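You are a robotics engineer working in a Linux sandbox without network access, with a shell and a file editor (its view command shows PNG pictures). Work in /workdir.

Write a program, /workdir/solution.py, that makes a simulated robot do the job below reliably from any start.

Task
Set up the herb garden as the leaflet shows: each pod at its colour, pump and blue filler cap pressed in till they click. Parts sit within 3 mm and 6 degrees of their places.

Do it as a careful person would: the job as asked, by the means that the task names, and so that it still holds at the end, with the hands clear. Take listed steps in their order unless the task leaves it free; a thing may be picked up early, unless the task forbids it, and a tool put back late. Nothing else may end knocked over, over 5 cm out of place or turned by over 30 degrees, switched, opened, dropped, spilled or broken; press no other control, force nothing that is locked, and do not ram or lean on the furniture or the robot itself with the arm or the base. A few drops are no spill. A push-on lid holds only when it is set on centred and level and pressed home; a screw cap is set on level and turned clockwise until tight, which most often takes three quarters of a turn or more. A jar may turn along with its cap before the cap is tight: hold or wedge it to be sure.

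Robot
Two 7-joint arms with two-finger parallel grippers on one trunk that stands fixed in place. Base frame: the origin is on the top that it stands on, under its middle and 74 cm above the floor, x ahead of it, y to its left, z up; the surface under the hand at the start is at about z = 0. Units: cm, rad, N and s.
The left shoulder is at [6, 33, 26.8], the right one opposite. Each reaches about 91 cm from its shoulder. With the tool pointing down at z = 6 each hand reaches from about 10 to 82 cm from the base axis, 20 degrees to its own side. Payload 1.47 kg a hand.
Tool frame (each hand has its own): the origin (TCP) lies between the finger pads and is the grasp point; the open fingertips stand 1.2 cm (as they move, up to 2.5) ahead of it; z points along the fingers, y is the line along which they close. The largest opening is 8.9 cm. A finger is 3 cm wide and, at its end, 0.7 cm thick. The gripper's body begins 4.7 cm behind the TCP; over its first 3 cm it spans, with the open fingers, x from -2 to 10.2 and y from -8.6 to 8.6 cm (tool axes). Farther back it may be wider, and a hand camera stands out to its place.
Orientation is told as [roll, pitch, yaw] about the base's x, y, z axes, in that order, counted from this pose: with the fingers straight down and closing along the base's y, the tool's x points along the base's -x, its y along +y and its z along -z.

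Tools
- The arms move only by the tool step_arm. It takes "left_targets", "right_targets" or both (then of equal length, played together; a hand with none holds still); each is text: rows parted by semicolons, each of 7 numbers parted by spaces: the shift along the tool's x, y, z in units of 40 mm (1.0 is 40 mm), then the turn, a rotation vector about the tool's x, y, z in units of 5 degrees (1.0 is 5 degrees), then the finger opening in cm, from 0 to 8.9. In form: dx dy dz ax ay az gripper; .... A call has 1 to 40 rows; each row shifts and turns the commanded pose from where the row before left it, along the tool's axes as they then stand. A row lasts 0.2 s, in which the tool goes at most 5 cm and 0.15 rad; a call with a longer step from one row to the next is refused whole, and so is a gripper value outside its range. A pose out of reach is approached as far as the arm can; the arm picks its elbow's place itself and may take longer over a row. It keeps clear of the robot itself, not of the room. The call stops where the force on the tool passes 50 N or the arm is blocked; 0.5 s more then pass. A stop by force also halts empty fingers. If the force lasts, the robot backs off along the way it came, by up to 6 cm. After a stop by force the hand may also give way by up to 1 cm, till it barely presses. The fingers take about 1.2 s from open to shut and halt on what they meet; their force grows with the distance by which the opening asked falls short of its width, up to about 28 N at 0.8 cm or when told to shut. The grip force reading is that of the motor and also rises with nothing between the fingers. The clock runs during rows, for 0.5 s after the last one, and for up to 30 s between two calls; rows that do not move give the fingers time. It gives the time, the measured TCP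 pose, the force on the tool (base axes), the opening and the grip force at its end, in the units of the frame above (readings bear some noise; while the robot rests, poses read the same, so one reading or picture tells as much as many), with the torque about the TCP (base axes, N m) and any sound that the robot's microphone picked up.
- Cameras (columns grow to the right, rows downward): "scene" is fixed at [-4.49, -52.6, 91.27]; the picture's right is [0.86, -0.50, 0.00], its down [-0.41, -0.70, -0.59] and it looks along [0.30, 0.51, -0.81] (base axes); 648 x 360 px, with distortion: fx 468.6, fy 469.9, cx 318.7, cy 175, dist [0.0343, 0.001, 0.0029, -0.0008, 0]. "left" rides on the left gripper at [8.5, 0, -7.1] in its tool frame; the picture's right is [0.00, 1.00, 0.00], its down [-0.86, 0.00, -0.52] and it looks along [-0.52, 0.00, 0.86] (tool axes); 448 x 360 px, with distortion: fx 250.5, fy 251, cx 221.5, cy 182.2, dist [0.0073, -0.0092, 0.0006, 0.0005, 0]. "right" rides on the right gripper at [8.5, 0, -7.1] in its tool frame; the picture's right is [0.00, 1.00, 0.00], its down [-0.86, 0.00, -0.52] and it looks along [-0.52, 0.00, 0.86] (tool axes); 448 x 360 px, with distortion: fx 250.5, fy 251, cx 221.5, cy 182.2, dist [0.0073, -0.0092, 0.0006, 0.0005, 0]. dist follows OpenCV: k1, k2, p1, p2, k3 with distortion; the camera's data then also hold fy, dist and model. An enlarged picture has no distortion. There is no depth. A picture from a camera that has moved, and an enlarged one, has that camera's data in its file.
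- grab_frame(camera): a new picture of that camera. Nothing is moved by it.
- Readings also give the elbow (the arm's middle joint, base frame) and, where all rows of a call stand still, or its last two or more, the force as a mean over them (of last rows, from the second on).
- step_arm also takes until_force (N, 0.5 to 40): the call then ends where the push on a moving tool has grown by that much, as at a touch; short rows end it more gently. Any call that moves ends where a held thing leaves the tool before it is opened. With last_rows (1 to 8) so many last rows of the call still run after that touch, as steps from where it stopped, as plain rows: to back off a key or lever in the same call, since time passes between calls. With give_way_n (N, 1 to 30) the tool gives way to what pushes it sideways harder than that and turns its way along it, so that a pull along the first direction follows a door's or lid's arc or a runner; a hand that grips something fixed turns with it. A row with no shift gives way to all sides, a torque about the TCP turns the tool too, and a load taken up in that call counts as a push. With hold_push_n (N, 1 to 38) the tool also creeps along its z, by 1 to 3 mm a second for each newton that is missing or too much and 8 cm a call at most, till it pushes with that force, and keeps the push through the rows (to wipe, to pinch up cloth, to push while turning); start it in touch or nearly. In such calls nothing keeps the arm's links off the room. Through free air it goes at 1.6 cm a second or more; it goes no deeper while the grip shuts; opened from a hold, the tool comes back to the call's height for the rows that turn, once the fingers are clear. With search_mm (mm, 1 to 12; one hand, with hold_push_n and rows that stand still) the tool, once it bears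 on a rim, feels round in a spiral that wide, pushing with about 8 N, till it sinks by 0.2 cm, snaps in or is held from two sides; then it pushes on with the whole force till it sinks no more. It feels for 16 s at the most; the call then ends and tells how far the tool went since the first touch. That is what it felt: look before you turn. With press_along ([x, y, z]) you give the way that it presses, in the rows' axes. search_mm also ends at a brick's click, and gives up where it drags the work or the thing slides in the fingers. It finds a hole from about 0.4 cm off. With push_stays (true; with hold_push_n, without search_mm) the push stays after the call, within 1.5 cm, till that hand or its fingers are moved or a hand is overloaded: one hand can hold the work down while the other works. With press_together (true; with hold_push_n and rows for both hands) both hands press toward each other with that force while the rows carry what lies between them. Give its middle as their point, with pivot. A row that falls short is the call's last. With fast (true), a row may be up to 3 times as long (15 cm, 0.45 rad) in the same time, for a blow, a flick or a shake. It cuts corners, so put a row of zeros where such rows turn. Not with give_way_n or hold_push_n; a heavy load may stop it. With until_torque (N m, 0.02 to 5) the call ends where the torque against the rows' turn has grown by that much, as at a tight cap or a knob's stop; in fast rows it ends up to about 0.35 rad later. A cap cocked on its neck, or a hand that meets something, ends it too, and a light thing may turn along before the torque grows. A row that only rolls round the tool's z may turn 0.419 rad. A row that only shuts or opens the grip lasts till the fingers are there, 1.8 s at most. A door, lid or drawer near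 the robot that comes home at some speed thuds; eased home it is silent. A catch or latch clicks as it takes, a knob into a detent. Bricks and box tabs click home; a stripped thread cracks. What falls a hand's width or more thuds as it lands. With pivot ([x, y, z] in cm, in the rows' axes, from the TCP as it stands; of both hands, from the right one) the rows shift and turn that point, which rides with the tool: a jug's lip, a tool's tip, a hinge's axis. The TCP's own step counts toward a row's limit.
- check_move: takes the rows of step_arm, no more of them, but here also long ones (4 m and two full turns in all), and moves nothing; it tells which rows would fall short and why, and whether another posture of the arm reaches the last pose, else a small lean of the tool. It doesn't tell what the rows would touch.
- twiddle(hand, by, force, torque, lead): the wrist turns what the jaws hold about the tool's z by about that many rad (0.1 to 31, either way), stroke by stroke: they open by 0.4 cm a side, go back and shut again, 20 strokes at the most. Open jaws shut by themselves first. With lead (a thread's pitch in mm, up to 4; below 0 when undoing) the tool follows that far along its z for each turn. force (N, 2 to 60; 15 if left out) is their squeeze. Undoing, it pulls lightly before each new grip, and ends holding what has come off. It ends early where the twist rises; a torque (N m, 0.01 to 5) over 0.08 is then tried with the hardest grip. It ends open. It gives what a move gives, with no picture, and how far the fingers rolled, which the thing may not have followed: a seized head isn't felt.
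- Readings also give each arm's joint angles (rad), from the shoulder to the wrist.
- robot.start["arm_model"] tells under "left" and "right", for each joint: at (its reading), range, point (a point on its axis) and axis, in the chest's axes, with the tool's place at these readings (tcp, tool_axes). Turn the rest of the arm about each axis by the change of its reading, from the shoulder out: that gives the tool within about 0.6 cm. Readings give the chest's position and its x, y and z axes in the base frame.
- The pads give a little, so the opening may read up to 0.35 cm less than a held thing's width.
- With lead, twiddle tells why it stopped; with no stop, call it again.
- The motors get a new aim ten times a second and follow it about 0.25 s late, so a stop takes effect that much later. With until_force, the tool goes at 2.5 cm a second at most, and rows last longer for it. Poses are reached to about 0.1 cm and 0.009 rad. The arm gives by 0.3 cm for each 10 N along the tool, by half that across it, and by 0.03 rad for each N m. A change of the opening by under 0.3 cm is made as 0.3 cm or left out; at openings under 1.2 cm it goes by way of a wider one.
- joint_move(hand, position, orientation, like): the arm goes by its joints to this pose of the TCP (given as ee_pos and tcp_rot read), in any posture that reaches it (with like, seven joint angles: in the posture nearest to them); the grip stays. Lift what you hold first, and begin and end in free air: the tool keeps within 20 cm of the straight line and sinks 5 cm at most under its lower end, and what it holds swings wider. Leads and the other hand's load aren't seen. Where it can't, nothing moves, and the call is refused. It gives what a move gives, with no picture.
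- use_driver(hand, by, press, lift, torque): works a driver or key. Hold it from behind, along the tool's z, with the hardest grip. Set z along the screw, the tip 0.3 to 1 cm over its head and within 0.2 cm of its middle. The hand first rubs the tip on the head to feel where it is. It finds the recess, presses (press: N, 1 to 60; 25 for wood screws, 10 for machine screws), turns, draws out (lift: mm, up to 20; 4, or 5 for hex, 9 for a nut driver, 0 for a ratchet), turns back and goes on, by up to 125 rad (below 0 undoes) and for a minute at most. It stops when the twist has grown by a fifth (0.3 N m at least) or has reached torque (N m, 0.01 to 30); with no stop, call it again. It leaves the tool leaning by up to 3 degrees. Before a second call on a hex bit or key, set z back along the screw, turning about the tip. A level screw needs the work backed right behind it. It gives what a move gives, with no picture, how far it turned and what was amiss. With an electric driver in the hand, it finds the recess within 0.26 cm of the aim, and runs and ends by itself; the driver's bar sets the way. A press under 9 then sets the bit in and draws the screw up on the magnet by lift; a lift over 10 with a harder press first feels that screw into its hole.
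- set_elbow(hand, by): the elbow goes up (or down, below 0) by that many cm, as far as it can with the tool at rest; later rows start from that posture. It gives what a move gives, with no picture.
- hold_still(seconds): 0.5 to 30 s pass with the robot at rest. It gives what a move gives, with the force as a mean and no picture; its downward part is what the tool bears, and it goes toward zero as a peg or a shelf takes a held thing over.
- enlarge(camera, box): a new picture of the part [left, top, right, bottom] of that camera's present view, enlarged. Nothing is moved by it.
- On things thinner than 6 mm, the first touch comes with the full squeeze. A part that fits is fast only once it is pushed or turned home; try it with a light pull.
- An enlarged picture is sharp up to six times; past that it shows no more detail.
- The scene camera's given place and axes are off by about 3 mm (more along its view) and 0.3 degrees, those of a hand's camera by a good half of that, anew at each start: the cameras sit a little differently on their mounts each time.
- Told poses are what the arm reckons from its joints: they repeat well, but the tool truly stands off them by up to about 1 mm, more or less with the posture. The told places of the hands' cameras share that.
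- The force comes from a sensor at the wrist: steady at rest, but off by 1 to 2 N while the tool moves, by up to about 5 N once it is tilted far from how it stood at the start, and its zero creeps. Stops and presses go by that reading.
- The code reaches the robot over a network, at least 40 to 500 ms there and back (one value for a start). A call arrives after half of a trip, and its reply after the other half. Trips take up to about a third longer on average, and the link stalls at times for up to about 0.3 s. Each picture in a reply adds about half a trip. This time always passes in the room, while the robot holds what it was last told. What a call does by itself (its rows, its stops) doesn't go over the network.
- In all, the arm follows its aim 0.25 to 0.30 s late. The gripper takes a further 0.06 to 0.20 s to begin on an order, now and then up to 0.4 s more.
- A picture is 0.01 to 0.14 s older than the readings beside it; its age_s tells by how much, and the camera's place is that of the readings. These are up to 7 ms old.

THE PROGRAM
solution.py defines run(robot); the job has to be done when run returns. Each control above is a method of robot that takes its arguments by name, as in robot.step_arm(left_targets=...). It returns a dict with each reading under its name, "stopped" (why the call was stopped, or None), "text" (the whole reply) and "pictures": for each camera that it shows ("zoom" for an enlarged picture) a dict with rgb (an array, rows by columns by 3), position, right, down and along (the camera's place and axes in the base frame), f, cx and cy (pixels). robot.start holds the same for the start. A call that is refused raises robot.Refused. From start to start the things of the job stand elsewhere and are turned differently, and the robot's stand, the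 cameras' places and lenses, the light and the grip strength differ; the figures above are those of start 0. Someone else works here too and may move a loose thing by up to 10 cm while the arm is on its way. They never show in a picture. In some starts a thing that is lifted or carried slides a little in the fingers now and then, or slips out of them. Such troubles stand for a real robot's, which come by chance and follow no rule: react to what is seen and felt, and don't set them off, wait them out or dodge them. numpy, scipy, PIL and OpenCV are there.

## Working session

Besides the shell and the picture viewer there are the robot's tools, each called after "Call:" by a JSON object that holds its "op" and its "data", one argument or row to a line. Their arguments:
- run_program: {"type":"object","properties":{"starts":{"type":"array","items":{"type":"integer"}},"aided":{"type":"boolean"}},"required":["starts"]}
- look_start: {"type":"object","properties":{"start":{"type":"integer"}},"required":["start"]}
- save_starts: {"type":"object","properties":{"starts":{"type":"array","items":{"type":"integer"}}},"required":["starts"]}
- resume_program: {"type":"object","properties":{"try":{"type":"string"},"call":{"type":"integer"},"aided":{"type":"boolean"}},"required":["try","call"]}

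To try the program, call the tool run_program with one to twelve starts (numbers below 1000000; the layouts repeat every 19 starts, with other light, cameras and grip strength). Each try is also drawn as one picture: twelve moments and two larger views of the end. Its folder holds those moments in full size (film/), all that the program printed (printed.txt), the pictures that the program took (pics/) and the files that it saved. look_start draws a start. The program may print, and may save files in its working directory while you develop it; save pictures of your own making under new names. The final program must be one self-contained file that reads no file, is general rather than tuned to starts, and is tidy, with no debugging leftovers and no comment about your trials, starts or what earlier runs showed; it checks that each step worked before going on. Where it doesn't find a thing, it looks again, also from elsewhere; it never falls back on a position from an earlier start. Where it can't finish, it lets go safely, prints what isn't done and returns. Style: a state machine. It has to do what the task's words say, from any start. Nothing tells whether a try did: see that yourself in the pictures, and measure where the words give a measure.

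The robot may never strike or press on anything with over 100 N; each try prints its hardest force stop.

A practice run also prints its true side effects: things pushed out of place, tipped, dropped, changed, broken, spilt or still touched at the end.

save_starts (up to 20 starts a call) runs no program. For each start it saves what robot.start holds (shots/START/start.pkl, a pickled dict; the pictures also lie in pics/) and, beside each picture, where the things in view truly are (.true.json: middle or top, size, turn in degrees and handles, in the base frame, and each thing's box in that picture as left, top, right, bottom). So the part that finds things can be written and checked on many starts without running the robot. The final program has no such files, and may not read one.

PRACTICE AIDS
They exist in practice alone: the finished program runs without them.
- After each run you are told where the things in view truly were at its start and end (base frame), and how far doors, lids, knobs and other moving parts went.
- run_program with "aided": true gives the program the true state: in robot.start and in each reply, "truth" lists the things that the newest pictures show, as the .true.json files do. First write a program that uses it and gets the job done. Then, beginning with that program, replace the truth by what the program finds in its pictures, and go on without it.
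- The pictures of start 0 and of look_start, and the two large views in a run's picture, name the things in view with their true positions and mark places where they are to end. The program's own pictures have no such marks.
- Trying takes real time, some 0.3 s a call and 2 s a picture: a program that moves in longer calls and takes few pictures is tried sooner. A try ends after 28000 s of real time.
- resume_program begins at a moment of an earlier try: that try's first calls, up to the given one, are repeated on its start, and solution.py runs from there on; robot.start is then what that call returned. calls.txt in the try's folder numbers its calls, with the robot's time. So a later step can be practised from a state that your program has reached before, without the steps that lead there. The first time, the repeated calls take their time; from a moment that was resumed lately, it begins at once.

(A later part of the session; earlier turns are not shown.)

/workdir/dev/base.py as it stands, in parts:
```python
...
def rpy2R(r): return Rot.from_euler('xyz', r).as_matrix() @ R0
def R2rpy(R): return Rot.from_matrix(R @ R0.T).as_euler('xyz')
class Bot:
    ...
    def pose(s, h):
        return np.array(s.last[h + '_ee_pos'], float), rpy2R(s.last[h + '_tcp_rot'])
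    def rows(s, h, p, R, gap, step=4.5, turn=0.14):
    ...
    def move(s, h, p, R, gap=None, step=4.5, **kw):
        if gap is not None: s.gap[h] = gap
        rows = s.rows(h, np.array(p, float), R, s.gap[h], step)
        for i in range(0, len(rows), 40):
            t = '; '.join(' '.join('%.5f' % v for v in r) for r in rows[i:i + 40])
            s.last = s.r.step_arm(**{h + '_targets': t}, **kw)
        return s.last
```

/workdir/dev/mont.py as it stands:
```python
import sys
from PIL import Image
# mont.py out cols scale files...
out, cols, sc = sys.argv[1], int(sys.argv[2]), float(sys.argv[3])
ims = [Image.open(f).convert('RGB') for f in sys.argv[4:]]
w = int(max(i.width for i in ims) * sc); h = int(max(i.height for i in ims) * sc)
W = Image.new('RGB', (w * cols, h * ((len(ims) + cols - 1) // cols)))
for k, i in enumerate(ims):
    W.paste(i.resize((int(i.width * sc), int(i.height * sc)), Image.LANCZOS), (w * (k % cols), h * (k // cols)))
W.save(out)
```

View /tmp/a.png

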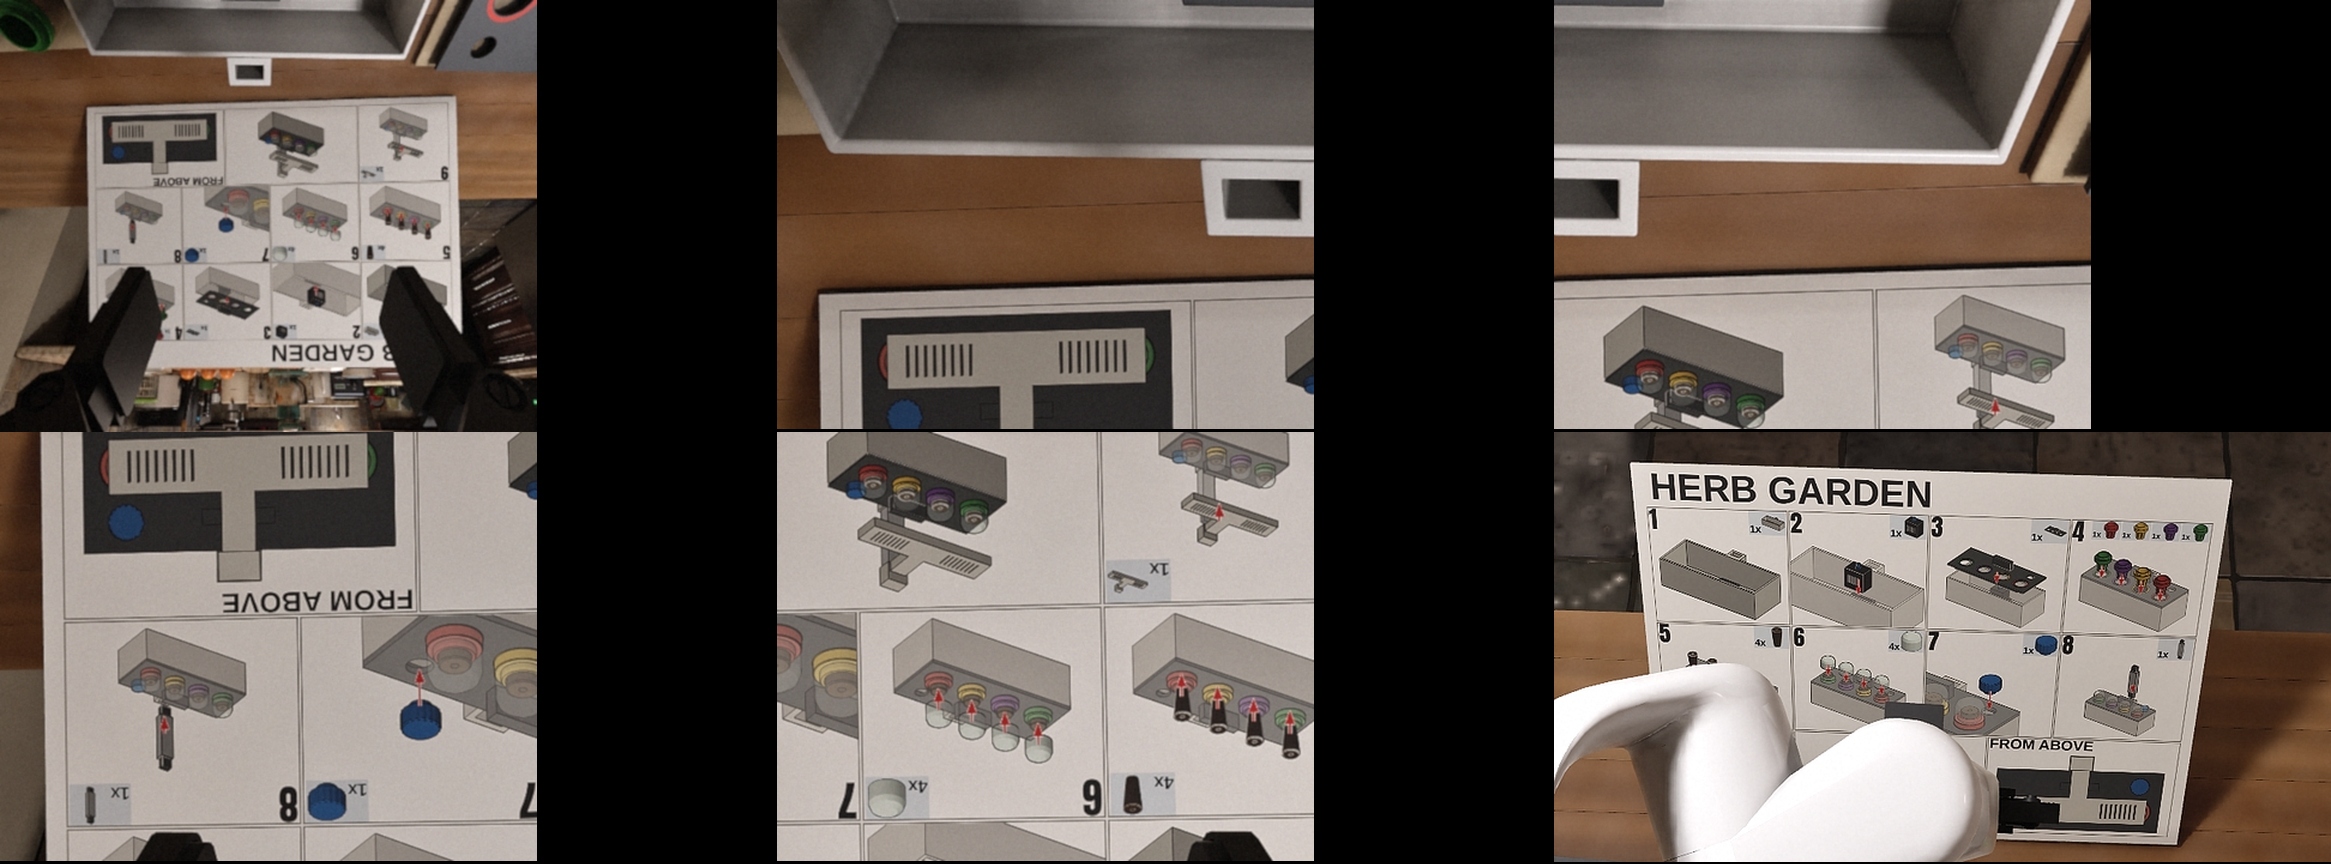

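```bash
cd /workdir; cat >> dev/base.py <<'EOF'
def proj(pic, P):
    d = np.atleast_2d(P) - pic['position']
    x, y, z = d @ pic['right'], d @ pic['down'], d @ pic['along']
    return np.stack([pic['cx'] + pic['f'] * x / z, pic['cy'] + pic.get('fy', pic['f']) * y / z], -1)
CAM = np.array([8.5, 0, -7.1]); ALONG = np.array([-0.516, 0, 0.8566])
def view_pose(target, dist, yaw, pitch):
    R = rpy2R([0, pitch, yaw])
    cam = np.array(target, float) - dist * (R @ ALONG)
    return cam - R @ CAM, R
def zoom_at(b, h, P, halfw, dist):
    p, R = b.pose(h)
    pic = dict(position=p + R @ CAM, right=R[:, 1], down=R @ np.array([-0.8566, 0, -0.516]), along=R @ ALONG, f=250.5, cx=221.5, cy=182.2)
    u, v = proj(pic, np.array(P, float))[0]
    w = 250.5 * halfw / dist
    return b.r.enlarge(camera=h, box=[int(max(0, u - w)), int(max(0, v - w * .8)), int(min(448, u + w)), int(min(360, v + w * .8))])
EOF
cat > dev/e1.py <<'EOF'
def run(robot):
    b = Bot(robot)
    b.move('right', [25, -45, 32], rpy2R([0, 0, 0]))
    b.move('left', [30, 40, 32], rpy2R([0, 0, 0]))
    for box in ([250, 10, 340, 68], [335, 14, 425, 70], [250, 50, 340, 104], [330, 52, 420, 106], [250, 86, 350, 138], [330, 86, 420, 138]):
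        robot.enlarge(camera='scene', box=box)
    def look(h, P, dist, yaw, pitch, hw):
        p, R = view_pose(P, dist, yaw, pitch)
        r = b.move(h, p, R)
        print(r['stopped'], p, r[h + '_ee_pos'])
        zoom_at(b, h, P, hw, dist)
    look('left', [38, 31.3, 3], 36, 0, 0.54, 14)
    look('left', [23, 31.6, 3], 36, 0, 0.54, 12)
    look('left', [28, 44, 3], 32, 0, 0.54, 6)
    look('left', [34.6, 1.6, 3], 36, 0, 0.54, 14)
    look('left', [34.6, 1.6, 1], 32, 0, 0.54, 5)
    b.move('left', [30, 40, 32], rpy2R([0, 0, 0]))
    look('right', [30, -27, 3], 40, 0, 0.54, 18)
    look('right', [36, -20, 3], 25, 0, 0.54, 6)
    look('right', [36, -20, 3], 25, 0, -0.2, 6)
    look('right', [30, -38, 3], 25, 0, -0.2, 6)
    look('right', [18, -25, 2], 25, 1.2, -0.2, 4)
    look('right', [37.8, -27, 3], 28, 1.6, -0.4, 8)
EOF
cat dev/base.py dev/e1.py > solution.py
```

```text
(no output)
```

Call:
{"op": "run_program", "data": {
  "starts": [4]
}}

```text
start 4: the program ran to its end; ended at 47 s after 31 calls; force stops 0; side effects: none; picture: runs/003_start4/film.png
truly, at the start (base frame, cm): herb garden tank middle [34.6, 1.6, 3.6], turned -91.0 degrees; garden deck middle [38.0, 31.3, 2.8], turned -91.0 degrees; green basil pod middle [37.5, -16.3, 3.1], turned -88.0 degrees; seeded peat cone middle [31.1, -19.2, 3.1], turned 30.0 degrees; sprouting dome middle [17.6, -14.1, 1.9], turned 176.0 degrees; purple thyme pod middle [37.6, -21.9, 3.1], turned -88.0 degrees; seeded peat cone middle [28.4, -23.8, 3.1], turned -170.0 degrees; sprouting dome middle [17.3, -24.7, 1.9], turned 75.0 degrees; yellow chives pod middle [37.8, -27.5, 3.1], turned -88.0 degrees; seeded peat cone middle [30.3, -27.8, 3.1], turned -88.0 degrees; sprouting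 dome middle [31.8, -38.6, 2.3], turned 176.0 degrees; red chilli pod middle [38.0, -33.1, 3.1], turned -88.0 degrees; seeded peat cone middle [30.5, -33.3, 3.1], turned -88.0 degrees; sprouting dome middle [19.6, -40.7, 2.0], turned 29.0 degrees; lamp post middle [27.4, 23.5, 8.0], turned -91.0 degrees; grow lamp hood middle [22.9, 31.6, 3.0], turned -91.0 degrees
truly, at the end (base frame, cm): herb garden tank middle [34.6, 1.6, 3.6], turned -91.0 degrees; garden deck middle [38.0, 31.3, 2.8], turned -91.0 degrees; green basil pod middle [37.5, -16.3, 3.1], turned -88.0 degrees; seeded peat cone middle [31.1, -19.2, 3.1], turned 30.0 degrees; sprouting dome middle [17.6, -14.1, 1.9], turned 176.0 degrees; purple thyme pod middle [37.6, -21.9, 3.1], turned -88.0 degrees; seeded peat cone middle [28.4, -23.8, 3.1], turned -170.0 degrees; sprouting dome middle [17.3, -24.7, 1.9], turned 75.0 degrees; yellow chives pod middle [37.8, -27.5, 3.1], turned -88.0 degrees; seeded peat cone middle [30.3, -27.8, 3.1], turned -88.0 degrees; sprouting dome middle [31.8, -38.6, 2.3], turned 176.0 degrees; red chilli pod middle [38.0, -33.1, 3.1], turned -88.0 degrees; seeded peat cone middle [30.5, -33.3, 3.1], turned -88.0 degrees; sprouting dome middle [19.6, -40.7, 2.0], turned 29.0 degrees; lamp post middle [27.4, 23.5, 8.0], turned -91.0 degrees; grow lamp hood middle [22.9, 31.6, 3.0], turned -91.0 degrees
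None [41.56208184 31.3        28.54037985] [41.48, 31.52, 28.59]
None [26.56208184 31.6        28.54037985] [26.59, 31.48, 28.55]
None [31.570757   44.         24.54035013] [31.61, 44.02, 24.42]
None [38.16208184  1.6        28.54037985] [38.12, 1.71, 28.5]
None [38.170757    1.6        22.54035013] [38.14, 1.52, 22.59]
None [ 33.55340669 -27.          32.54040956] [33.55, -27.13, 32.53]
None [ 39.58593852 -20.          17.54029814] [39.54, -19.94, 17.53]
None [ 28.84375559 -20.          16.15550801] [28.87, -19.98, 16.23]
None [ 22.84375559 -38.          16.15550801] [24.36, -33.56, 16.11]
None [ 15.40687934 -31.6698995   15.15550801] [24.38, -33.56, 16.13]
None [ 38.15196291 -39.04858195  16.23567037] [30.35, -35.79, 16.24]
```

```bash
cd /workdir; F=(runs/003_start4/pics/*zoom.png); echo ${F[@]}; python3 dev/mont.py /tmp/a.png 3 1 ${F[@]:0:6};  python3 dev/mont.py /tmp/b.png 4 1.1 ${F[@]:6:11}
```

```text
runs/003_start4/pics/004_zoom.png runs/003_start4/pics/005_zoom.png runs/003_start4/pics/006_zoom.png runs/003_start4/pics/007_zoom.png runs/003_start4/pics/008_zoom.png runs/003_start4/pics/009_zoom.png runs/003_start4/pics/012_zoom.png runs/003_start4/pics/014_zoom.png runs/003_start4/pics/017_zoom.png runs/003_start4/pics/019_zoom.png runs/003_start4/pics/022_zoom.png runs/003_start4/pics/026_zoom.png runs/003_start4/pics/028_zoom.png runs/003_start4/pics/031_zoom.png runs/003_start4/pics/033_zoom.png runs/003_start4/pics/035_zoom.png runs/003_start4/pics/038_zoom.png
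```

View /tmp/a.png

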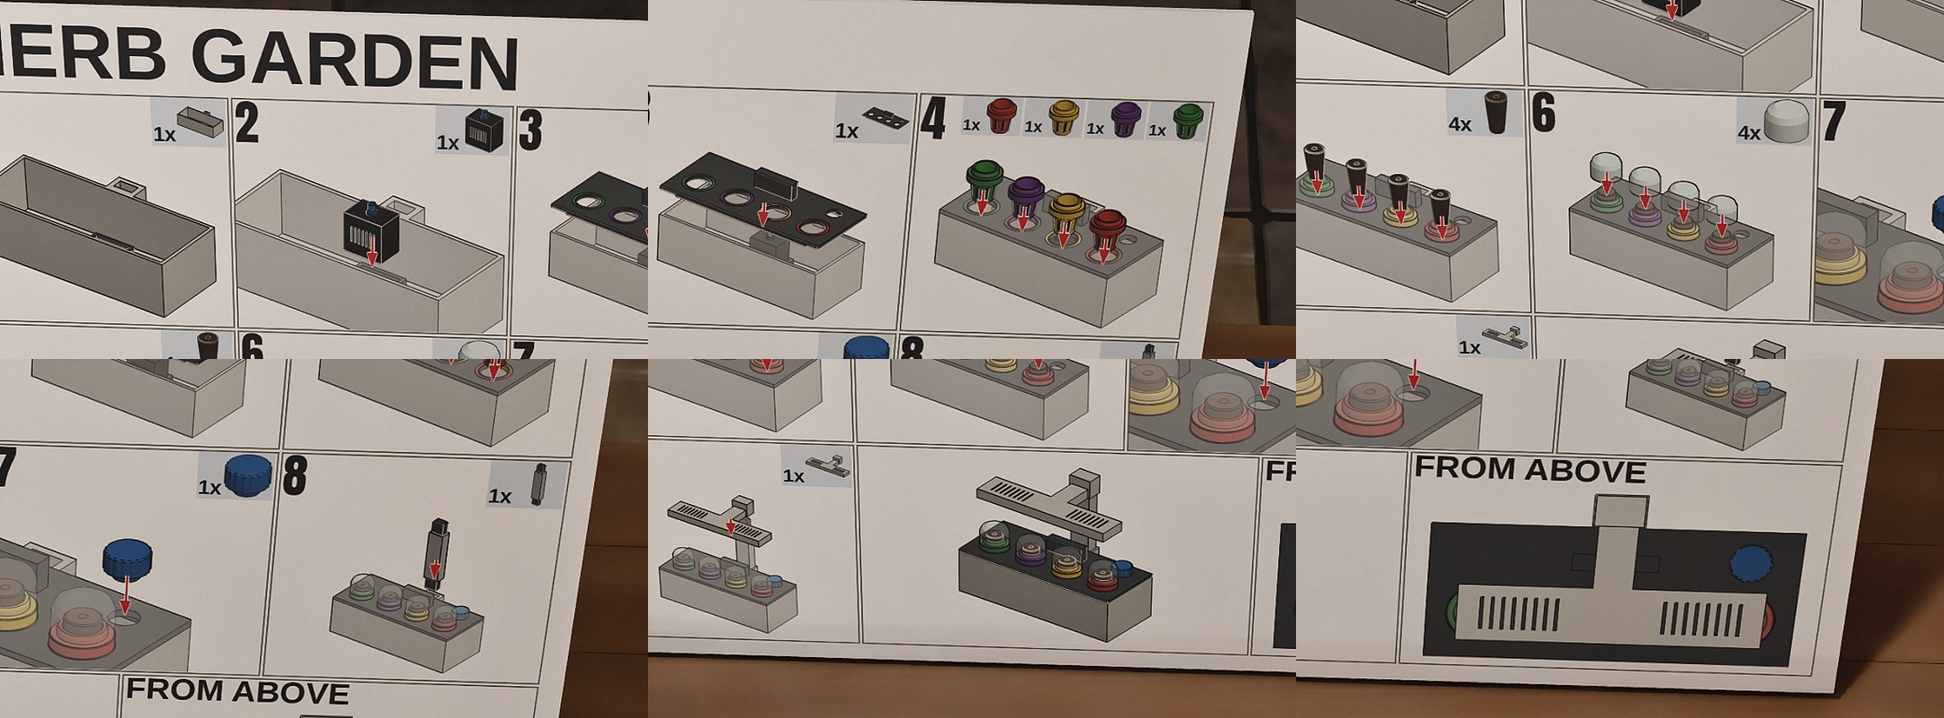

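View /tmp/b.png

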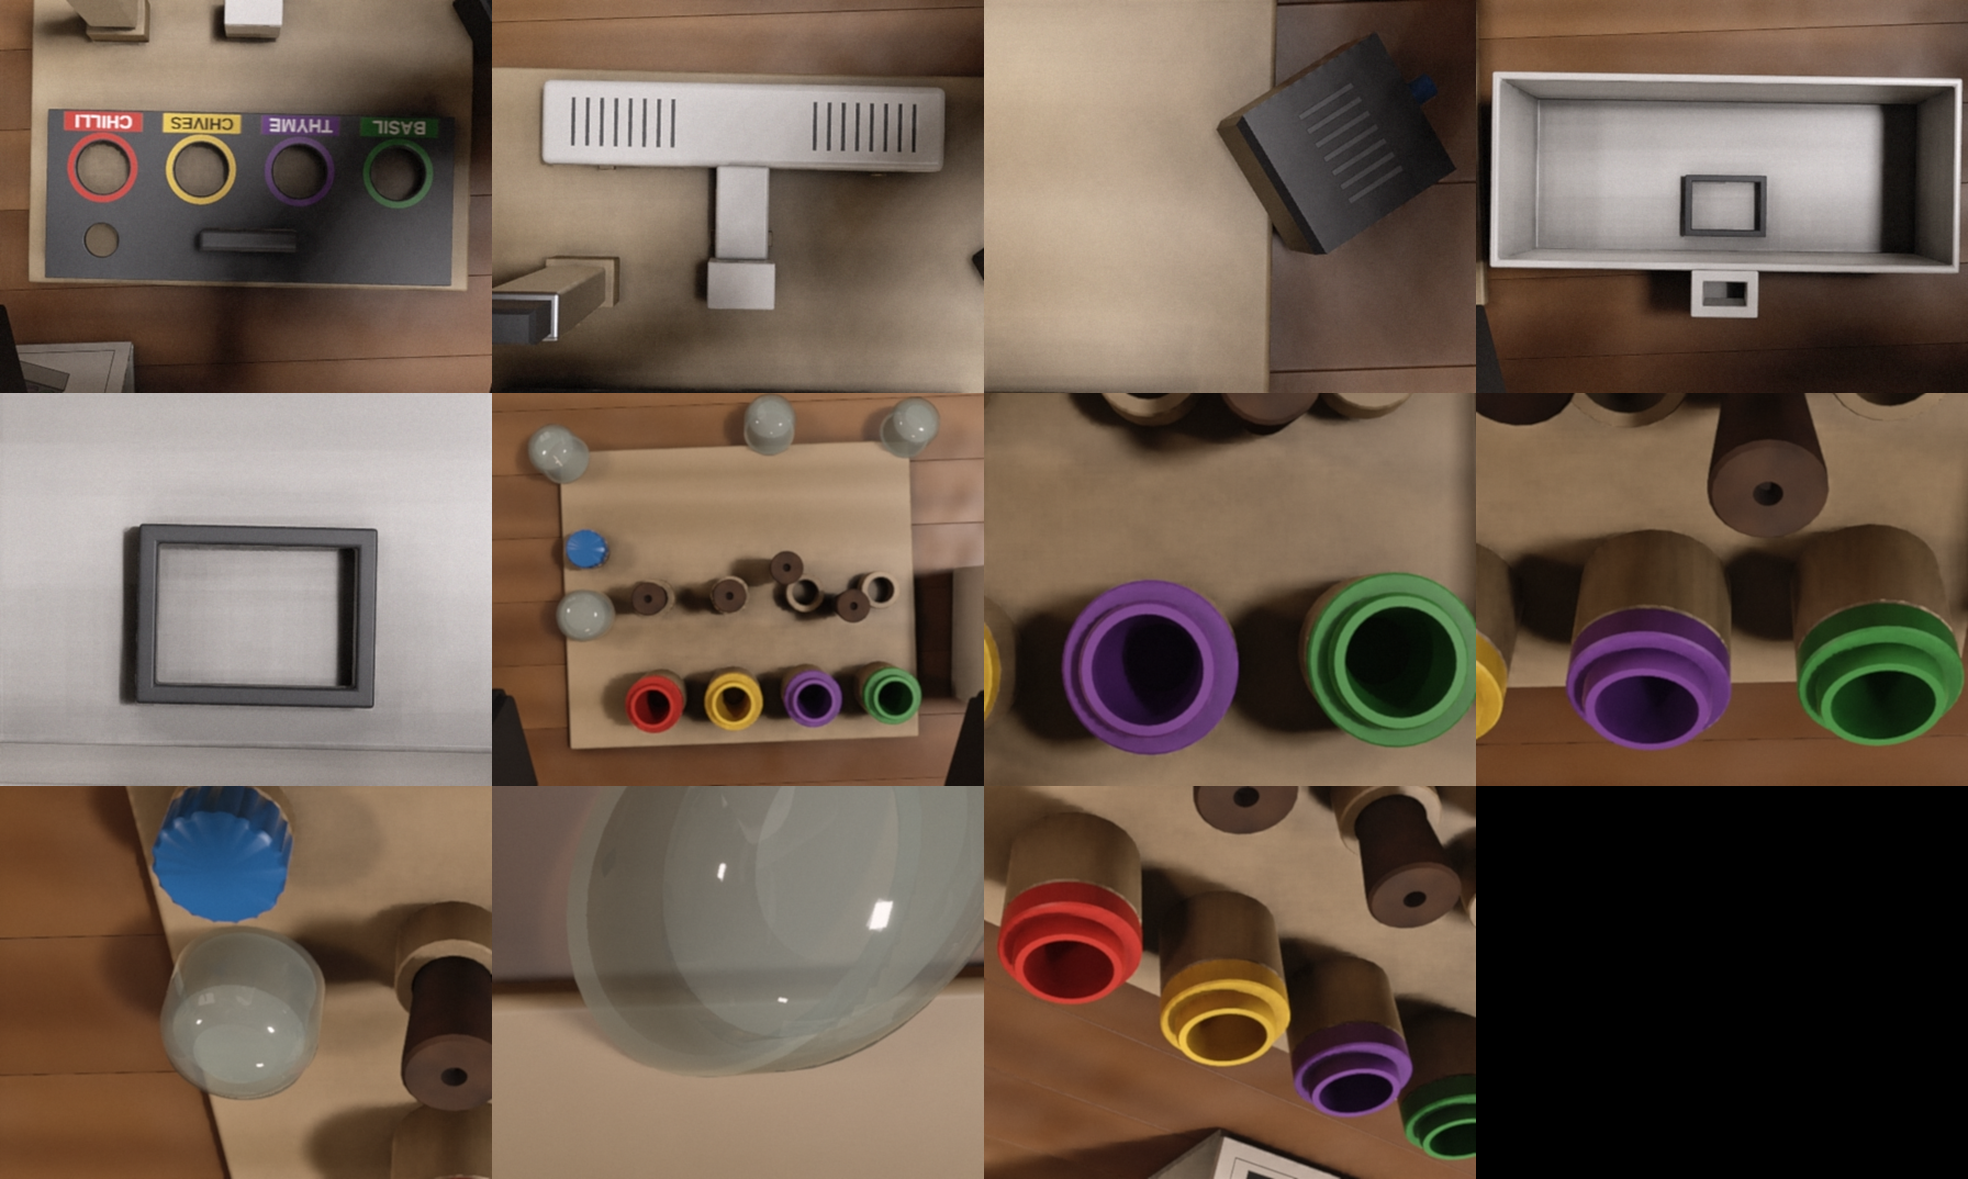

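```bash
cd /workdir; cat > dev/e1.py <<'EOF'
def run(robot):
    b = Bot(robot)
    def show(tag, h='right'):
        r = b.last
        print(tag, r['clock'], r[h + '_ee_pos'], r[h + '_tcp_rot'], r[h + '_force'], r[h + '_joint angles'], r['stopped'])
    def raw(t, h='right', **kw):
        b.last = robot.step_arm(**{h + '_targets': t}, **kw)
    b.move('right', [32, -25, 20], rpy2R([0, 0, 0])); show('move')
    raw('0 0 0 0 0 0 8.9'); show('zero')
    raw('0 0 0 0 0 0 8.9'); show('zero')
    b.last = robot.hold_still(seconds=1); show('hold')
    for i in range(3):
        b.move('right', [32, -25, 20], rpy2R([0, 0, 0])); show('again')
    for i in range(4):
        raw('0.01 0 0 0 0 0 8.9'); show('x-0.04')
    for i in range(3):
        raw('0 0.05 0 0 0 0 8.9'); show('y+0.2')
    for i in range(3):
        raw('0 -0.05 0 0 0 0 8.9'); show('y-0.2')
    for i in range(2):
        raw('0 0 0 0 0 0.05 8.9'); show('yaw')
    def chk(h, p, R):
        p0, Ra = b.pose(h)
        d = Ra.T @ (np.array(p) - p0) / 4; rv = np.degrees(Rot.from_matrix(Ra.T @ R).as_rotvec()) / 5
        r = robot.check_move(**{h + '_targets': ' '.join('%.4f' % v for v in list(d) + list(rv) + [5])})
        print(h, p, R2rpy(R).round(2), repr(r['text']))
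        return r
    print(chk('right', [14.7, -39.9, 2], rpy2R([0, 0, 0])).keys())
    for yaw in (1.5, 3.0, -1.5, -2.5):
        chk('right', [14.7, -39.9, 2], rpy2R([0, 0, yaw]))
    chk('left', [14.7, -39.9, 2], rpy2R([0, 0, 0]))
    chk('right', [30, -10, 20], rpy2R([0, 0, 0]))
    b.last = robot.joint_move(hand='right', position=[30, -20, 25], orientation=[0, 0, 3.0]); show('jm'); print(b.last['text'])
    raw('0 0 0 0 0 0 8.9'); show('zero')
    for g in (4.0, 3.0, 0, 2):
        raw('0 0 0 0 0 0 %f' % g); print(b.last['clock'], b.last['right_finger_gap'], b.last['right_gripper_force'])
        robot.grab_frame(camera='right')
        robot.enlarge(camera='scene', box=[330, 110, 480, 210])
EOF
cat dev/base.py dev/e1.py > solution.py
```

```text
(no output)
```

Call:
{"op": "run_program", "data": {
  "starts": [5]
}}

```text
start 5: the program ran to its end; ended at 32 s after 40 calls; force stops 0; side effects: none; picture: runs/004_start5/film.png
truly, at the start (base frame, cm): herb garden tank middle [39.2, -3.3, 3.6], turned -97.0 degrees; garden deck middle [44.3, 26.1, 2.8], turned -93.0 degrees; green basil pod middle [39.4, -22.2, 3.1], turned -93.0 degrees; seeded peat cone middle [34.8, -21.3, 3.1], turned -175.0 degrees; sprouting dome middle [24.3, -16.7, 1.9], turned 162.0 degrees; purple thyme pod middle [39.0, -27.8, 3.1], turned -93.0 degrees; seeded peat cone middle [32.9, -29.9, 3.1], turned 156.0 degrees; sprouting dome middle [24.1, -26.9, 2.3], turned -93.0 degrees; yellow chives pod middle [38.7, -33.4, 3.1], turned -93.0 degrees; seeded peat cone middle [33.2, -34.3, 3.1], turned 177.0 degrees; sprouting dome middle [24.0, -37.2, 2.3], turned -171.0 degrees; red chilli pod middle [38.4, -38.9, 3.1], turned -93.0 degrees; seeded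 peat cone middle [30.9, -38.5, 3.1], turned -93.0 degrees; sprouting dome middle [42.3, -46.3, 1.9], turned 96.0 degrees; lamp post middle [33.3, 18.8, 8.0], turned -93.0 degrees; grow lamp hood middle [29.2, 27.0, 3.0], turned -93.0 degrees
truly, at the end (base frame, cm): herb garden tank middle [39.2, -3.3, 3.6], turned -97.0 degrees; garden deck middle [44.3, 26.1, 2.8], turned -93.0 degrees; green basil pod middle [39.4, -22.2, 3.1], turned -93.0 degrees; seeded peat cone middle [34.8, -21.3, 3.1], turned -175.0 degrees; sprouting dome middle [24.3, -16.7, 1.9], turned 162.0 degrees; purple thyme pod middle [39.0, -27.8, 3.1], turned -93.0 degrees; seeded peat cone middle [32.9, -29.9, 3.1], turned 156.0 degrees; sprouting dome middle [24.1, -26.9, 2.3], turned -93.0 degrees; yellow chives pod middle [38.7, -33.4, 3.1], turned -93.0 degrees; seeded peat cone middle [33.2, -34.3, 3.1], turned 177.0 degrees; sprouting dome middle [24.0, -37.2, 2.3], turned -171.0 degrees; red chilli pod middle [38.4, -38.9, 3.1], turned -93.0 degrees; seeded peat cone middle [30.9, -38.5, 3.1], turned -93.0 degrees; sprouting dome middle [42.3, -46.3, 1.9], turned 96.0 degrees; lamp post middle [33.3, 18.8, 8.0], turned -93.0 degrees; grow lamp hood middle [29.2, 27.0, 3.0], turned -93.0 degrees
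-0.009] [0.1, 0.1, -0.1] [1.042, -0.867, -0.637, 2.691, -0.499, 1.25, -2.368] None
right [14.7, -39.9, 2] [0. 0. 0.] "right hand would fall short: row 1 (row 1: the arm would meet the robot's body; short by 15.2 cm and 0.0 rad; no clear posture reaches the last pose from here)"
dict_keys(['stopped', 'text', 'right hand would fall short', 'pictures'])
right [14.7, -39.9, 2] [0.  0.  1.5] 'right hand would fall short: row 1 (row 1: joint 2, 7 at its end (1 is at the shoulder); short by 12.7 cm and 0.646 rad; no clear posture reaches the last pose from here)'
right [14.7, -39.9, 2] [0. 0. 3.] 'right hand would fall short: row 1 (row 1: joint 2, 7 at its end (1 is at the shoulder); short by 17.9 cm and 1.868 rad; no clear posture reaches the last pose from here; it does with the tool turned by [0.035, 0.262, 0.0] rad about the base axes)'
right [14.7, -39.9, 2] [ 0.   0.  -1.5] 'right hand would fall short: row 1 (row 1: joint 2, 4 at its end (1 is at the shoulder); short by 10.6 cm and 0.541 rad; no clear posture reaches the last pose from here)'
right [14.7, -39.9, 2] [ 0.   0.  -2.5] "right hand would fall short: row 1 (row 1: the arm would meet the robot's body; short by 12.2 cm and 1.047 rad; no clear posture reaches the last pose from here)"
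left [14.7, -39.9, 2] [0. 0. 0.] 'left hand would fall short: row 1 (row 1: the arm would meet the other arm; short by 31.6 cm and 0.0 rad; no clear posture reaches the last pose from here)'
right [30, -10, 20] [0. 0. 0.] 'every row is in reach'
jm 23.1 [29.99, -19.97, 24.99] [0.001, 0.002, 2.998] [0.0, 0.1, 0.1] [-0.806, -1.278, 0.808, 2.506, 0.777, 1.728, -0.215] None
clock: 23.1
left_ee_pos: [46.14, 3.63, 23.6]
left_tcp_rot: [0.0, 0.0, 0.0]
left_force: [0.2, 0.0, -0.2]
left_ft_torque: [0.0, 0.03, 0.0]
left_finger_gap: 8.88
left_gripper_force: 0.0
left_joint angles: [0.394, 0.091, 0.246, 1.913, -0.024, 1.141, -2.492]
left_elbow: [12.59, 28.91, 55.49]
right_ee_pos: [29.99, -19.97, 24.99]
right_tcp_rot: [0.001, 0.002, 2.998]
right_force: [0.0, 0.1, 0.1]
right_ft_torque: [-0.01, 0.0, 0.0]
right_finger_gap: 8.88
right_gripper_force: 0.1
right_joint angles: [-0.806, -1.278, 0.808, 2.506, 0.777, 1.728, -0.215]
right_elbow: [-9.91, -10.93, 38.8]
chest position: [0.01, 0.01, 26.79]
chest axes: [[1.0, 0.0, 0.0], [0.0, 1.0, 0.0], [0.0, 0.0, 1.0]]
zero 24.0 [29.99, -19.97, 24.99] [0.0, 0.003, 3.002] [-0.1, 0.1, 0.2] [-0.805, -1.278, 0.808, 2.506, 0.777, 1.726, -0.216] None
25.7 4.0 0.0
27.5 3.0 0.2
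29.6 0.0 21.7
31.5 2.0 0.1
```

```bash
cd /workdir; head -20 runs/004_start5/printed.txt | cut -c1-110; python3 dev/mont.py /tmp/a.png 4 1 runs/004_start5/pics/0[1-9]*_right.png
```

```text
move 1.4 [31.93, -25.04, 19.99] [-0.002, 0.001, 0.0] [-0.1, -0.2, 0.1] [1.03, -0.859, -0.63, 2.688, -0.49, 1.2
zero 2.4 [31.93, -25.05, 20.01] [0.0, 0.0, 0.0] [0.0, 0.0, -0.1] [1.028, -0.862, -0.63, 2.69, -0.492, 1.248, -
zero 3.2 [31.94, -25.05, 20.01] [0.0, 0.0, 0.0] [0.0, 0.1, -0.1] [1.028, -0.862, -0.63, 2.69, -0.492, 1.248, -
hold 4.9 [31.94, -25.05, 20.01] [0.0, 0.0, 0.0] [0.0, 0.0, -0.2] [1.028, -0.862, -0.63, 2.69, -0.492, 1.248, -
again 5.8 [31.98, -24.97, 20.03] [0.0, 0.0, 0.0] [0.1, 0.1, -0.2] [1.031, -0.859, -0.632, 2.688, -0.49, 1.246,
again 6.8 [32.07, -25.03, 20.03] [0.0, 0.0, 0.0] [0.1, -0.1, -0.2] [1.031, -0.855, -0.634, 2.686, -0.492, 1.24
again 7.7 [31.98, -24.99, 19.92] [0.0, 0.0, 0.0] [0.0, -0.1, -0.3] [1.03, -0.857, -0.632, 2.69, -0.492, 1.243,
x-0.04 8.6 [31.99, -24.99, 19.93] [0.0, 0.0, 0.0] [0.0, -0.1, -0.2] [1.03, -0.857, -0.634, 2.69, -0.492, 1.243
x-0.04 9.5 [31.89, -24.92, 19.89] [0.0, 0.0, 0.0] [0.1, 0.0, -0.2] [1.03, -0.859, -0.63, 2.691, -0.49, 1.243, 
x-0.04 10.3 [31.89, -24.92, 19.89] [0.0, 0.0, 0.0] [0.1, 0.0, -0.2] [1.03, -0.859, -0.63, 2.691, -0.49, 1.243,
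x-0.04 11.2 [31.89, -24.92, 19.89] [0.0, 0.0, 0.0] [0.1, 0.0, -0.2] [1.03, -0.859, -0.63, 2.691, -0.49, 1.243,
y+0.2 12.2 [31.85, -24.8, 19.91] [0.0, 0.0, 0.0] [0.2, 0.1, -0.2] [1.033, -0.857, -0.628, 2.693, -0.489, 1.241
y+0.2 13.1 [31.87, -24.57, 19.9] [0.0, 0.0, 0.0] [0.0, -0.1, -0.1] [1.037, -0.852, -0.627, 2.69, -0.485, 1.237
y+0.2 14.0 [31.8, -24.38, 19.9] [0.0, 0.0, 0.0] [0.1, 0.0, 0.0] [1.04, -0.848, -0.623, 2.691, -0.482, 1.236, -
y-0.2 14.9 [31.85, -24.5, 19.89] [0.0, 0.0, 0.0] [0.0, 0.1, -0.1] [1.038, -0.852, -0.625, 2.691, -0.485, 1.237
y-0.2 15.8 [31.82, -24.71, 19.93] [0.0, 0.0, 0.0] [-0.2, 0.4, -0.5] [1.033, -0.855, -0.627, 2.691, -0.487, 1.2
y-0.2 16.7 [31.86, -24.92, 19.95] [0.0, 0.0, 0.0] [0.1, 0.2, -0.1] [1.044, -0.869, -0.639, 2.691, -0.501, 1.25
yaw 17.6 [31.85, -24.92, 19.94] [0.0, 0.0, 0.0] [0.1, 0.2, -0.1] [1.044, -0.867, -0.639, 2.691, -0.501, 1.25, 
yaw 18.5 [31.84, -24.92, 19.93] [0.0, 0.0, -0.009] [0.1, 0.1, -0.1] [1.042, -0.867, -0.637, 2.691, -0.499, 1.2
right [14.7, -39.9, 2] [0. 0. 0.] "right hand would fall short: row 1 (row 1: the arm would meet the robot's b
```

View /tmp/a.png

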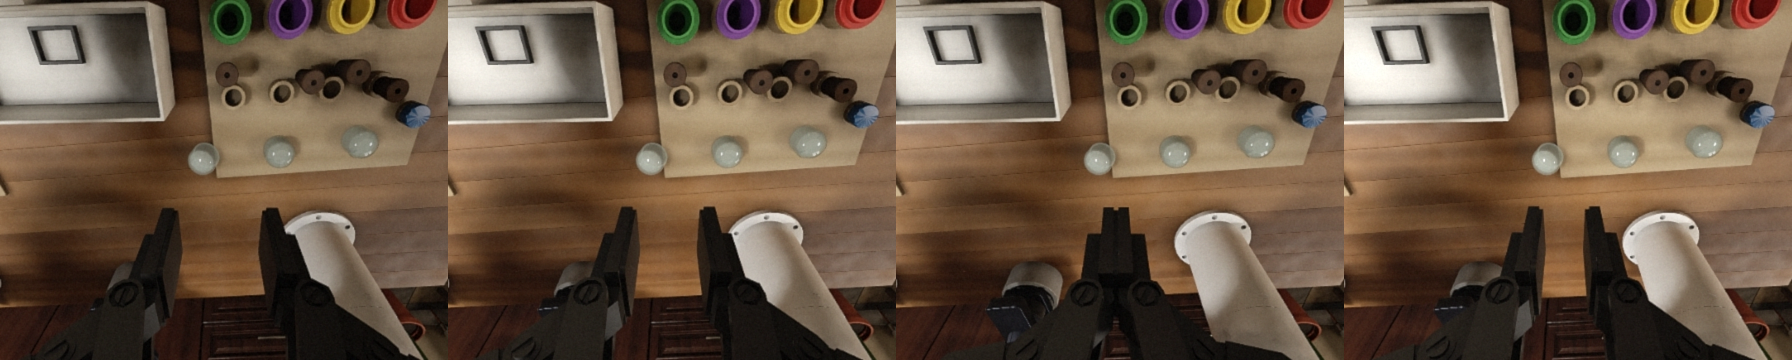

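```bash
cd /workdir; cat > dev/e1.py <<'EOF'
def orient(yaw, lean):
    return Rot.from_rotvec([lean[0], lean[1], 0]).as_matrix() @ rpy2R([0, 0, yaw])
def run(robot):
    b = Bot(robot)
    b.move('left', [32, 35, 30], rpy2R([0, 0, 0]))
    b.move('right', [36, -33, 24], rpy2R([0, 0, 0]))
    b.move('right', [36, -33, 24], rpy2R([0, 0, -1.57]))
    b.move('right', [36, -33, 24], rpy2R([0, 0, -3.0]))
    print(b.last['right_joint angles'], b.last['right_elbow'])
    def chk(h, way):
        p0, Ra = b.pose(h); rows = []
        for p, R in way:
            d = Ra.T @ (np.array(p) - p0) / 4; rv = np.degrees(Rot.from_matrix(Ra.T @ R).as_rotvec()) / 5
            rows.append(' '.join('%.4f' % v for v in list(d) + list(rv) + [5])); p0, Ra = np.array(p), R
        return robot.check_move(**{h + '_targets': ';'.join(rows)})['text']
    for az in (-0.6, 0.2, 1.0):
      for r in (10, 13, 16, 19):
        for tilt in (0, 0.2, 0.4):
            out = []
            for rel in (-0.8, -1.57, -2.36, -3.14, -3.93, -4.71, -5.5):
                u = np.array([np.cos(az), np.sin(az), 0]); P = np.array([6, -33, 4.5]) + r * u
                R = orient(az + rel, tilt * np.array([-u[1], u[0]]))
                mid = np.array([6, -33, 20]) + 28 * u
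                t = chk('right', [(mid, orient((az + rel - 3) / 2, [0, 0])), (mid, R), (P - 8 * R[:, 2] + 2 * u, R), (P, R)])
                out.append('ok' if t.startswith('every') else ('B' if 'body' in t else 'I' if 'itself' in t else 'j') + ('-' if 'no clear posture' in t else '+'))
            print(az, r, tilt, ' '.join(out))
    print(t)
    # side views of the right hand from the left camera
    b.move('right', [36, -20, 24], rpy2R([0, 0, -3.14]))
    p, R = view_pose([38, -20, 30], 36, -1.57, -0.95)
    b.move('left', [32, 25, 30], rpy2R([0, 0, -1.0]))
    r = b.move('left', p, R); print(p, r['left_ee_pos'], r['left_tcp_rot'], r['stopped'])
    for yaw, g in ((-3.14, 4), (-1.57, 8.9), (-1.57, 4), (-1.57, 1)):
        b.move('right', [36, -20, 24], rpy2R([0, 0, yaw]), g); b.last = robot.step_arm(right_targets='0 0 0 0 0 0 %f' % g)
        r = zoom_at(b, 'left', [36, -20, 30], 15, 36)
        pickle.dump((r['pictures']['zoom'], b.pose('right'), g), open('hand_%d_%d.pkl' % (-yaw, g), 'wb'))
EOF
cat dev/base.py dev/e1.py > solution.py
```

```text
(no output)
```

Call:
{"op": "run_program", "data": {
  "starts": [5]
}}

```text
start 5: the program ran to its end; ended at 77 s after 271 calls; force stops 0; side effects: none; picture: runs/005_start5/film.png
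truly, at the start (base frame, cm): herb garden tank middle [39.2, -3.3, 3.6], turned -97.0 degrees; garden deck middle [44.3, 26.1, 2.8], turned -93.0 degrees; green basil pod middle [39.4, -22.2, 3.1], turned -93.0 degrees; seeded peat cone middle [34.8, -21.3, 3.1], turned -175.0 degrees; sprouting dome middle [24.3, -16.7, 1.9], turned 162.0 degrees; purple thyme pod middle [39.0, -27.8, 3.1], turned -93.0 degrees; seeded peat cone middle [32.9, -29.9, 3.1], turned 156.0 degrees; sprouting dome middle [24.1, -26.9, 2.3], turned -93.0 degrees; yellow chives pod middle [38.7, -33.4, 3.1], turned -93.0 degrees; seeded peat cone middle [33.2, -34.3, 3.1], turned 177.0 degrees; sprouting dome middle [24.0, -37.2, 2.3], turned -171.0 degrees; red chilli pod middle [38.4, -38.9, 3.1], turned -93.0 degrees; seeded peat cone middle [30.9, -38.5, 3.1], turned -93.0 degrees; sprouting dome middle [42.3, -46.3, 1.9], turned 96.0 degrees; lamp post middle [33.3, 18.8, 8.0], turned -93.0 degrees; grow lamp hood middle [29.2, 27.0, 3.0], turned -93.0 degrees
truly, at the end (base frame, cm): herb garden tank middle [39.2, -3.3, 3.6], turned -97.0 degrees; garden deck middle [44.3, 26.1, 2.8], turned -93.0 degrees; green basil pod middle [39.4, -22.2, 3.1], turned -93.0 degrees; seeded peat cone middle [34.8, -21.3, 3.1], turned -175.0 degrees; sprouting dome middle [24.3, -16.7, 1.9], turned 162.0 degrees; purple thyme pod middle [39.0, -27.8, 3.1], turned -93.0 degrees; seeded peat cone middle [32.9, -29.9, 3.1], turned 156.0 degrees; sprouting dome middle [24.1, -26.9, 2.3], turned -93.0 degrees; yellow chives pod middle [38.7, -33.4, 3.1], turned -93.0 degrees; seeded peat cone middle [33.2, -34.3, 3.1], turned 177.0 degrees; sprouting dome middle [24.0, -37.2, 2.3], turned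 -171.0 degrees; red chilli pod middle [38.4, -38.9, 3.1], turned -93.0 degrees; seeded peat cone middle [30.9, -38.5, 3.1], turned -93.0 degrees; sprouting dome middle [42.3, -46.3, 1.9], turned 96.0 degrees; lamp post middle [33.3, 18.8, 8.0], turned -93.0 degrees; grow lamp hood middle [29.2, 27.0, 3.0], turned -93.0 degrees
[0.278, -0.627, -0.232, 2.55, -0.145, 1.206, -0.002] [-6.2, -37.7, 53.52]
-0.6 10 0 j- B- j- B- j- B- j-
-0.6 10 0.2 B- B- B- B- B- B- B-
-0.6 10 0.4 B- B- B- ok B- B- B-
-0.6 13 0 j+ B- j+ j+ j+ B- j+
-0.6 13 0.2 ok B- ok ok ok B- ok
-0.6 13 0.4 ok B- ok ok ok B- ok
-0.6 16 0 j+ j+ j+ j+ j+ j+ j+
-0.6 16 0.2 ok ok ok ok ok ok ok
-0.6 16 0.4 ok ok ok ok ok ok ok
-0.6 19 0 ok ok ok ok ok ok ok
-0.6 19 0.2 ok ok ok ok ok ok ok
-0.6 19 0.4 ok ok ok ok ok ok ok
0.2 10 0 j- B- j- B- j- B- B-
0.2 10 0.2 B- B- B- B- B- B- B-
0.2 10 0.4 B- B- B- ok B- B- B-
0.2 13 0 j- B- j+ j+ j+ B- j+
0.2 13 0.2 ok B- ok ok ok B- ok
0.2 13 0.4 ok B- ok ok ok B- ok
0.2 16 0 j+ j+ j+ j+ j+ j+ j+
0.2 16 0.2 ok ok ok ok ok ok ok
0.2 16 0.4 ok ok ok ok ok ok ok
0.2 19 0 ok ok ok ok ok ok ok
0.2 19 0.2 ok ok ok ok ok ok ok
0.2 19 0.4 ok ok ok ok ok ok ok
1.0 10 0 B- B- j- B- j- B- B-
1.0 10 0.2 B- B- B- j- B- B- j-
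1.0 10 0.4 B- B- B- ok B- B- B-
1.0 13 0 j+ B- j+ j+ j+ B- j+
1.0 13 0.2 ok B- ok ok ok B- ok
1.0 13 0.4 ok B- ok ok ok B- ok
1.0 16 0 j+ j+ j+ j+ j+ j+ j+
1.0 16 0.2 ok ok ok ok ok ok ok
1.0 16 0.4 ok ok ok ok ok ok ok
1.0 19 0 ok ok ok ok ok ok ok
1.0 19 0.2 ok ok ok ok ok ok ok
1.0 19 0.4 ok ok ok ok ok ok ok
every row is in reach
[37.9799568   5.16956272 35.61178588] [36.82, 8.12, 34.87] [-0.051, -0.802, -1.447] None
```

```bash
cd /workdir; ls runs/005_start5; cat > /tmp/h.py <<'EOF'
import sys; sys.path.insert(0,'/workdir/dev')
from base import *
import glob
ims=[]
for f in sorted(glob.glob('/workdir/runs/005_start5/**/hand_*.pkl',recursive=True)):
    pic,(p,R),g=pickle.load(open(f,'rb'))
    # rectify onto the tool plane facing the camera
    ax = R[:,0] if 'hand_3' in f else R[:,1]
    off = 0*R[:,0]
    s=20
    U,V=np.meshgrid(np.arange(-14*s,14*s)/s,np.arange(-22*s,4*s)/s)
    P=p+off+U[...,None]*ax+V[...,None]*R[:,2]
    uv=proj(pic,P.reshape(-1,3)).reshape(U.shape+(2,)).astype(np.float32)
    im=cv2.remap(pic['rgb'],uv[...,0],uv[...,1],cv2.INTER_LINEAR)
    im=(255*(im/255.)**0.55).astype(np.uint8)
    for k in range(-14,14,2): cv2.line(im,((k+14)*s,0),((k+14)*s,26*s),(0,255,0) if k else (255,0,0),1)
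    for k in range(-22,4,2): cv2.line(im,(0,(k+22)*s),(28*s,(k+22)*s),(0,255,0) if k else (255,0,0),1)
    cv2.putText(im,f[-12:],(5,20),0,0.6,(255,255,0),2)
    ims.append(im)
cv2.imwrite('/tmp/a.png',np.vstack([np.hstack(ims[:2]),np.hstack(ims[2:])])[...,::-1])
EOF
python3 /tmp/h.py
```

```text
calls.txt
film
film.png
hand_1_1.pkl
hand_1_4.pkl
hand_1_8.pkl
hand_3_4.pkl
pics
printed.txt
solution.py
```

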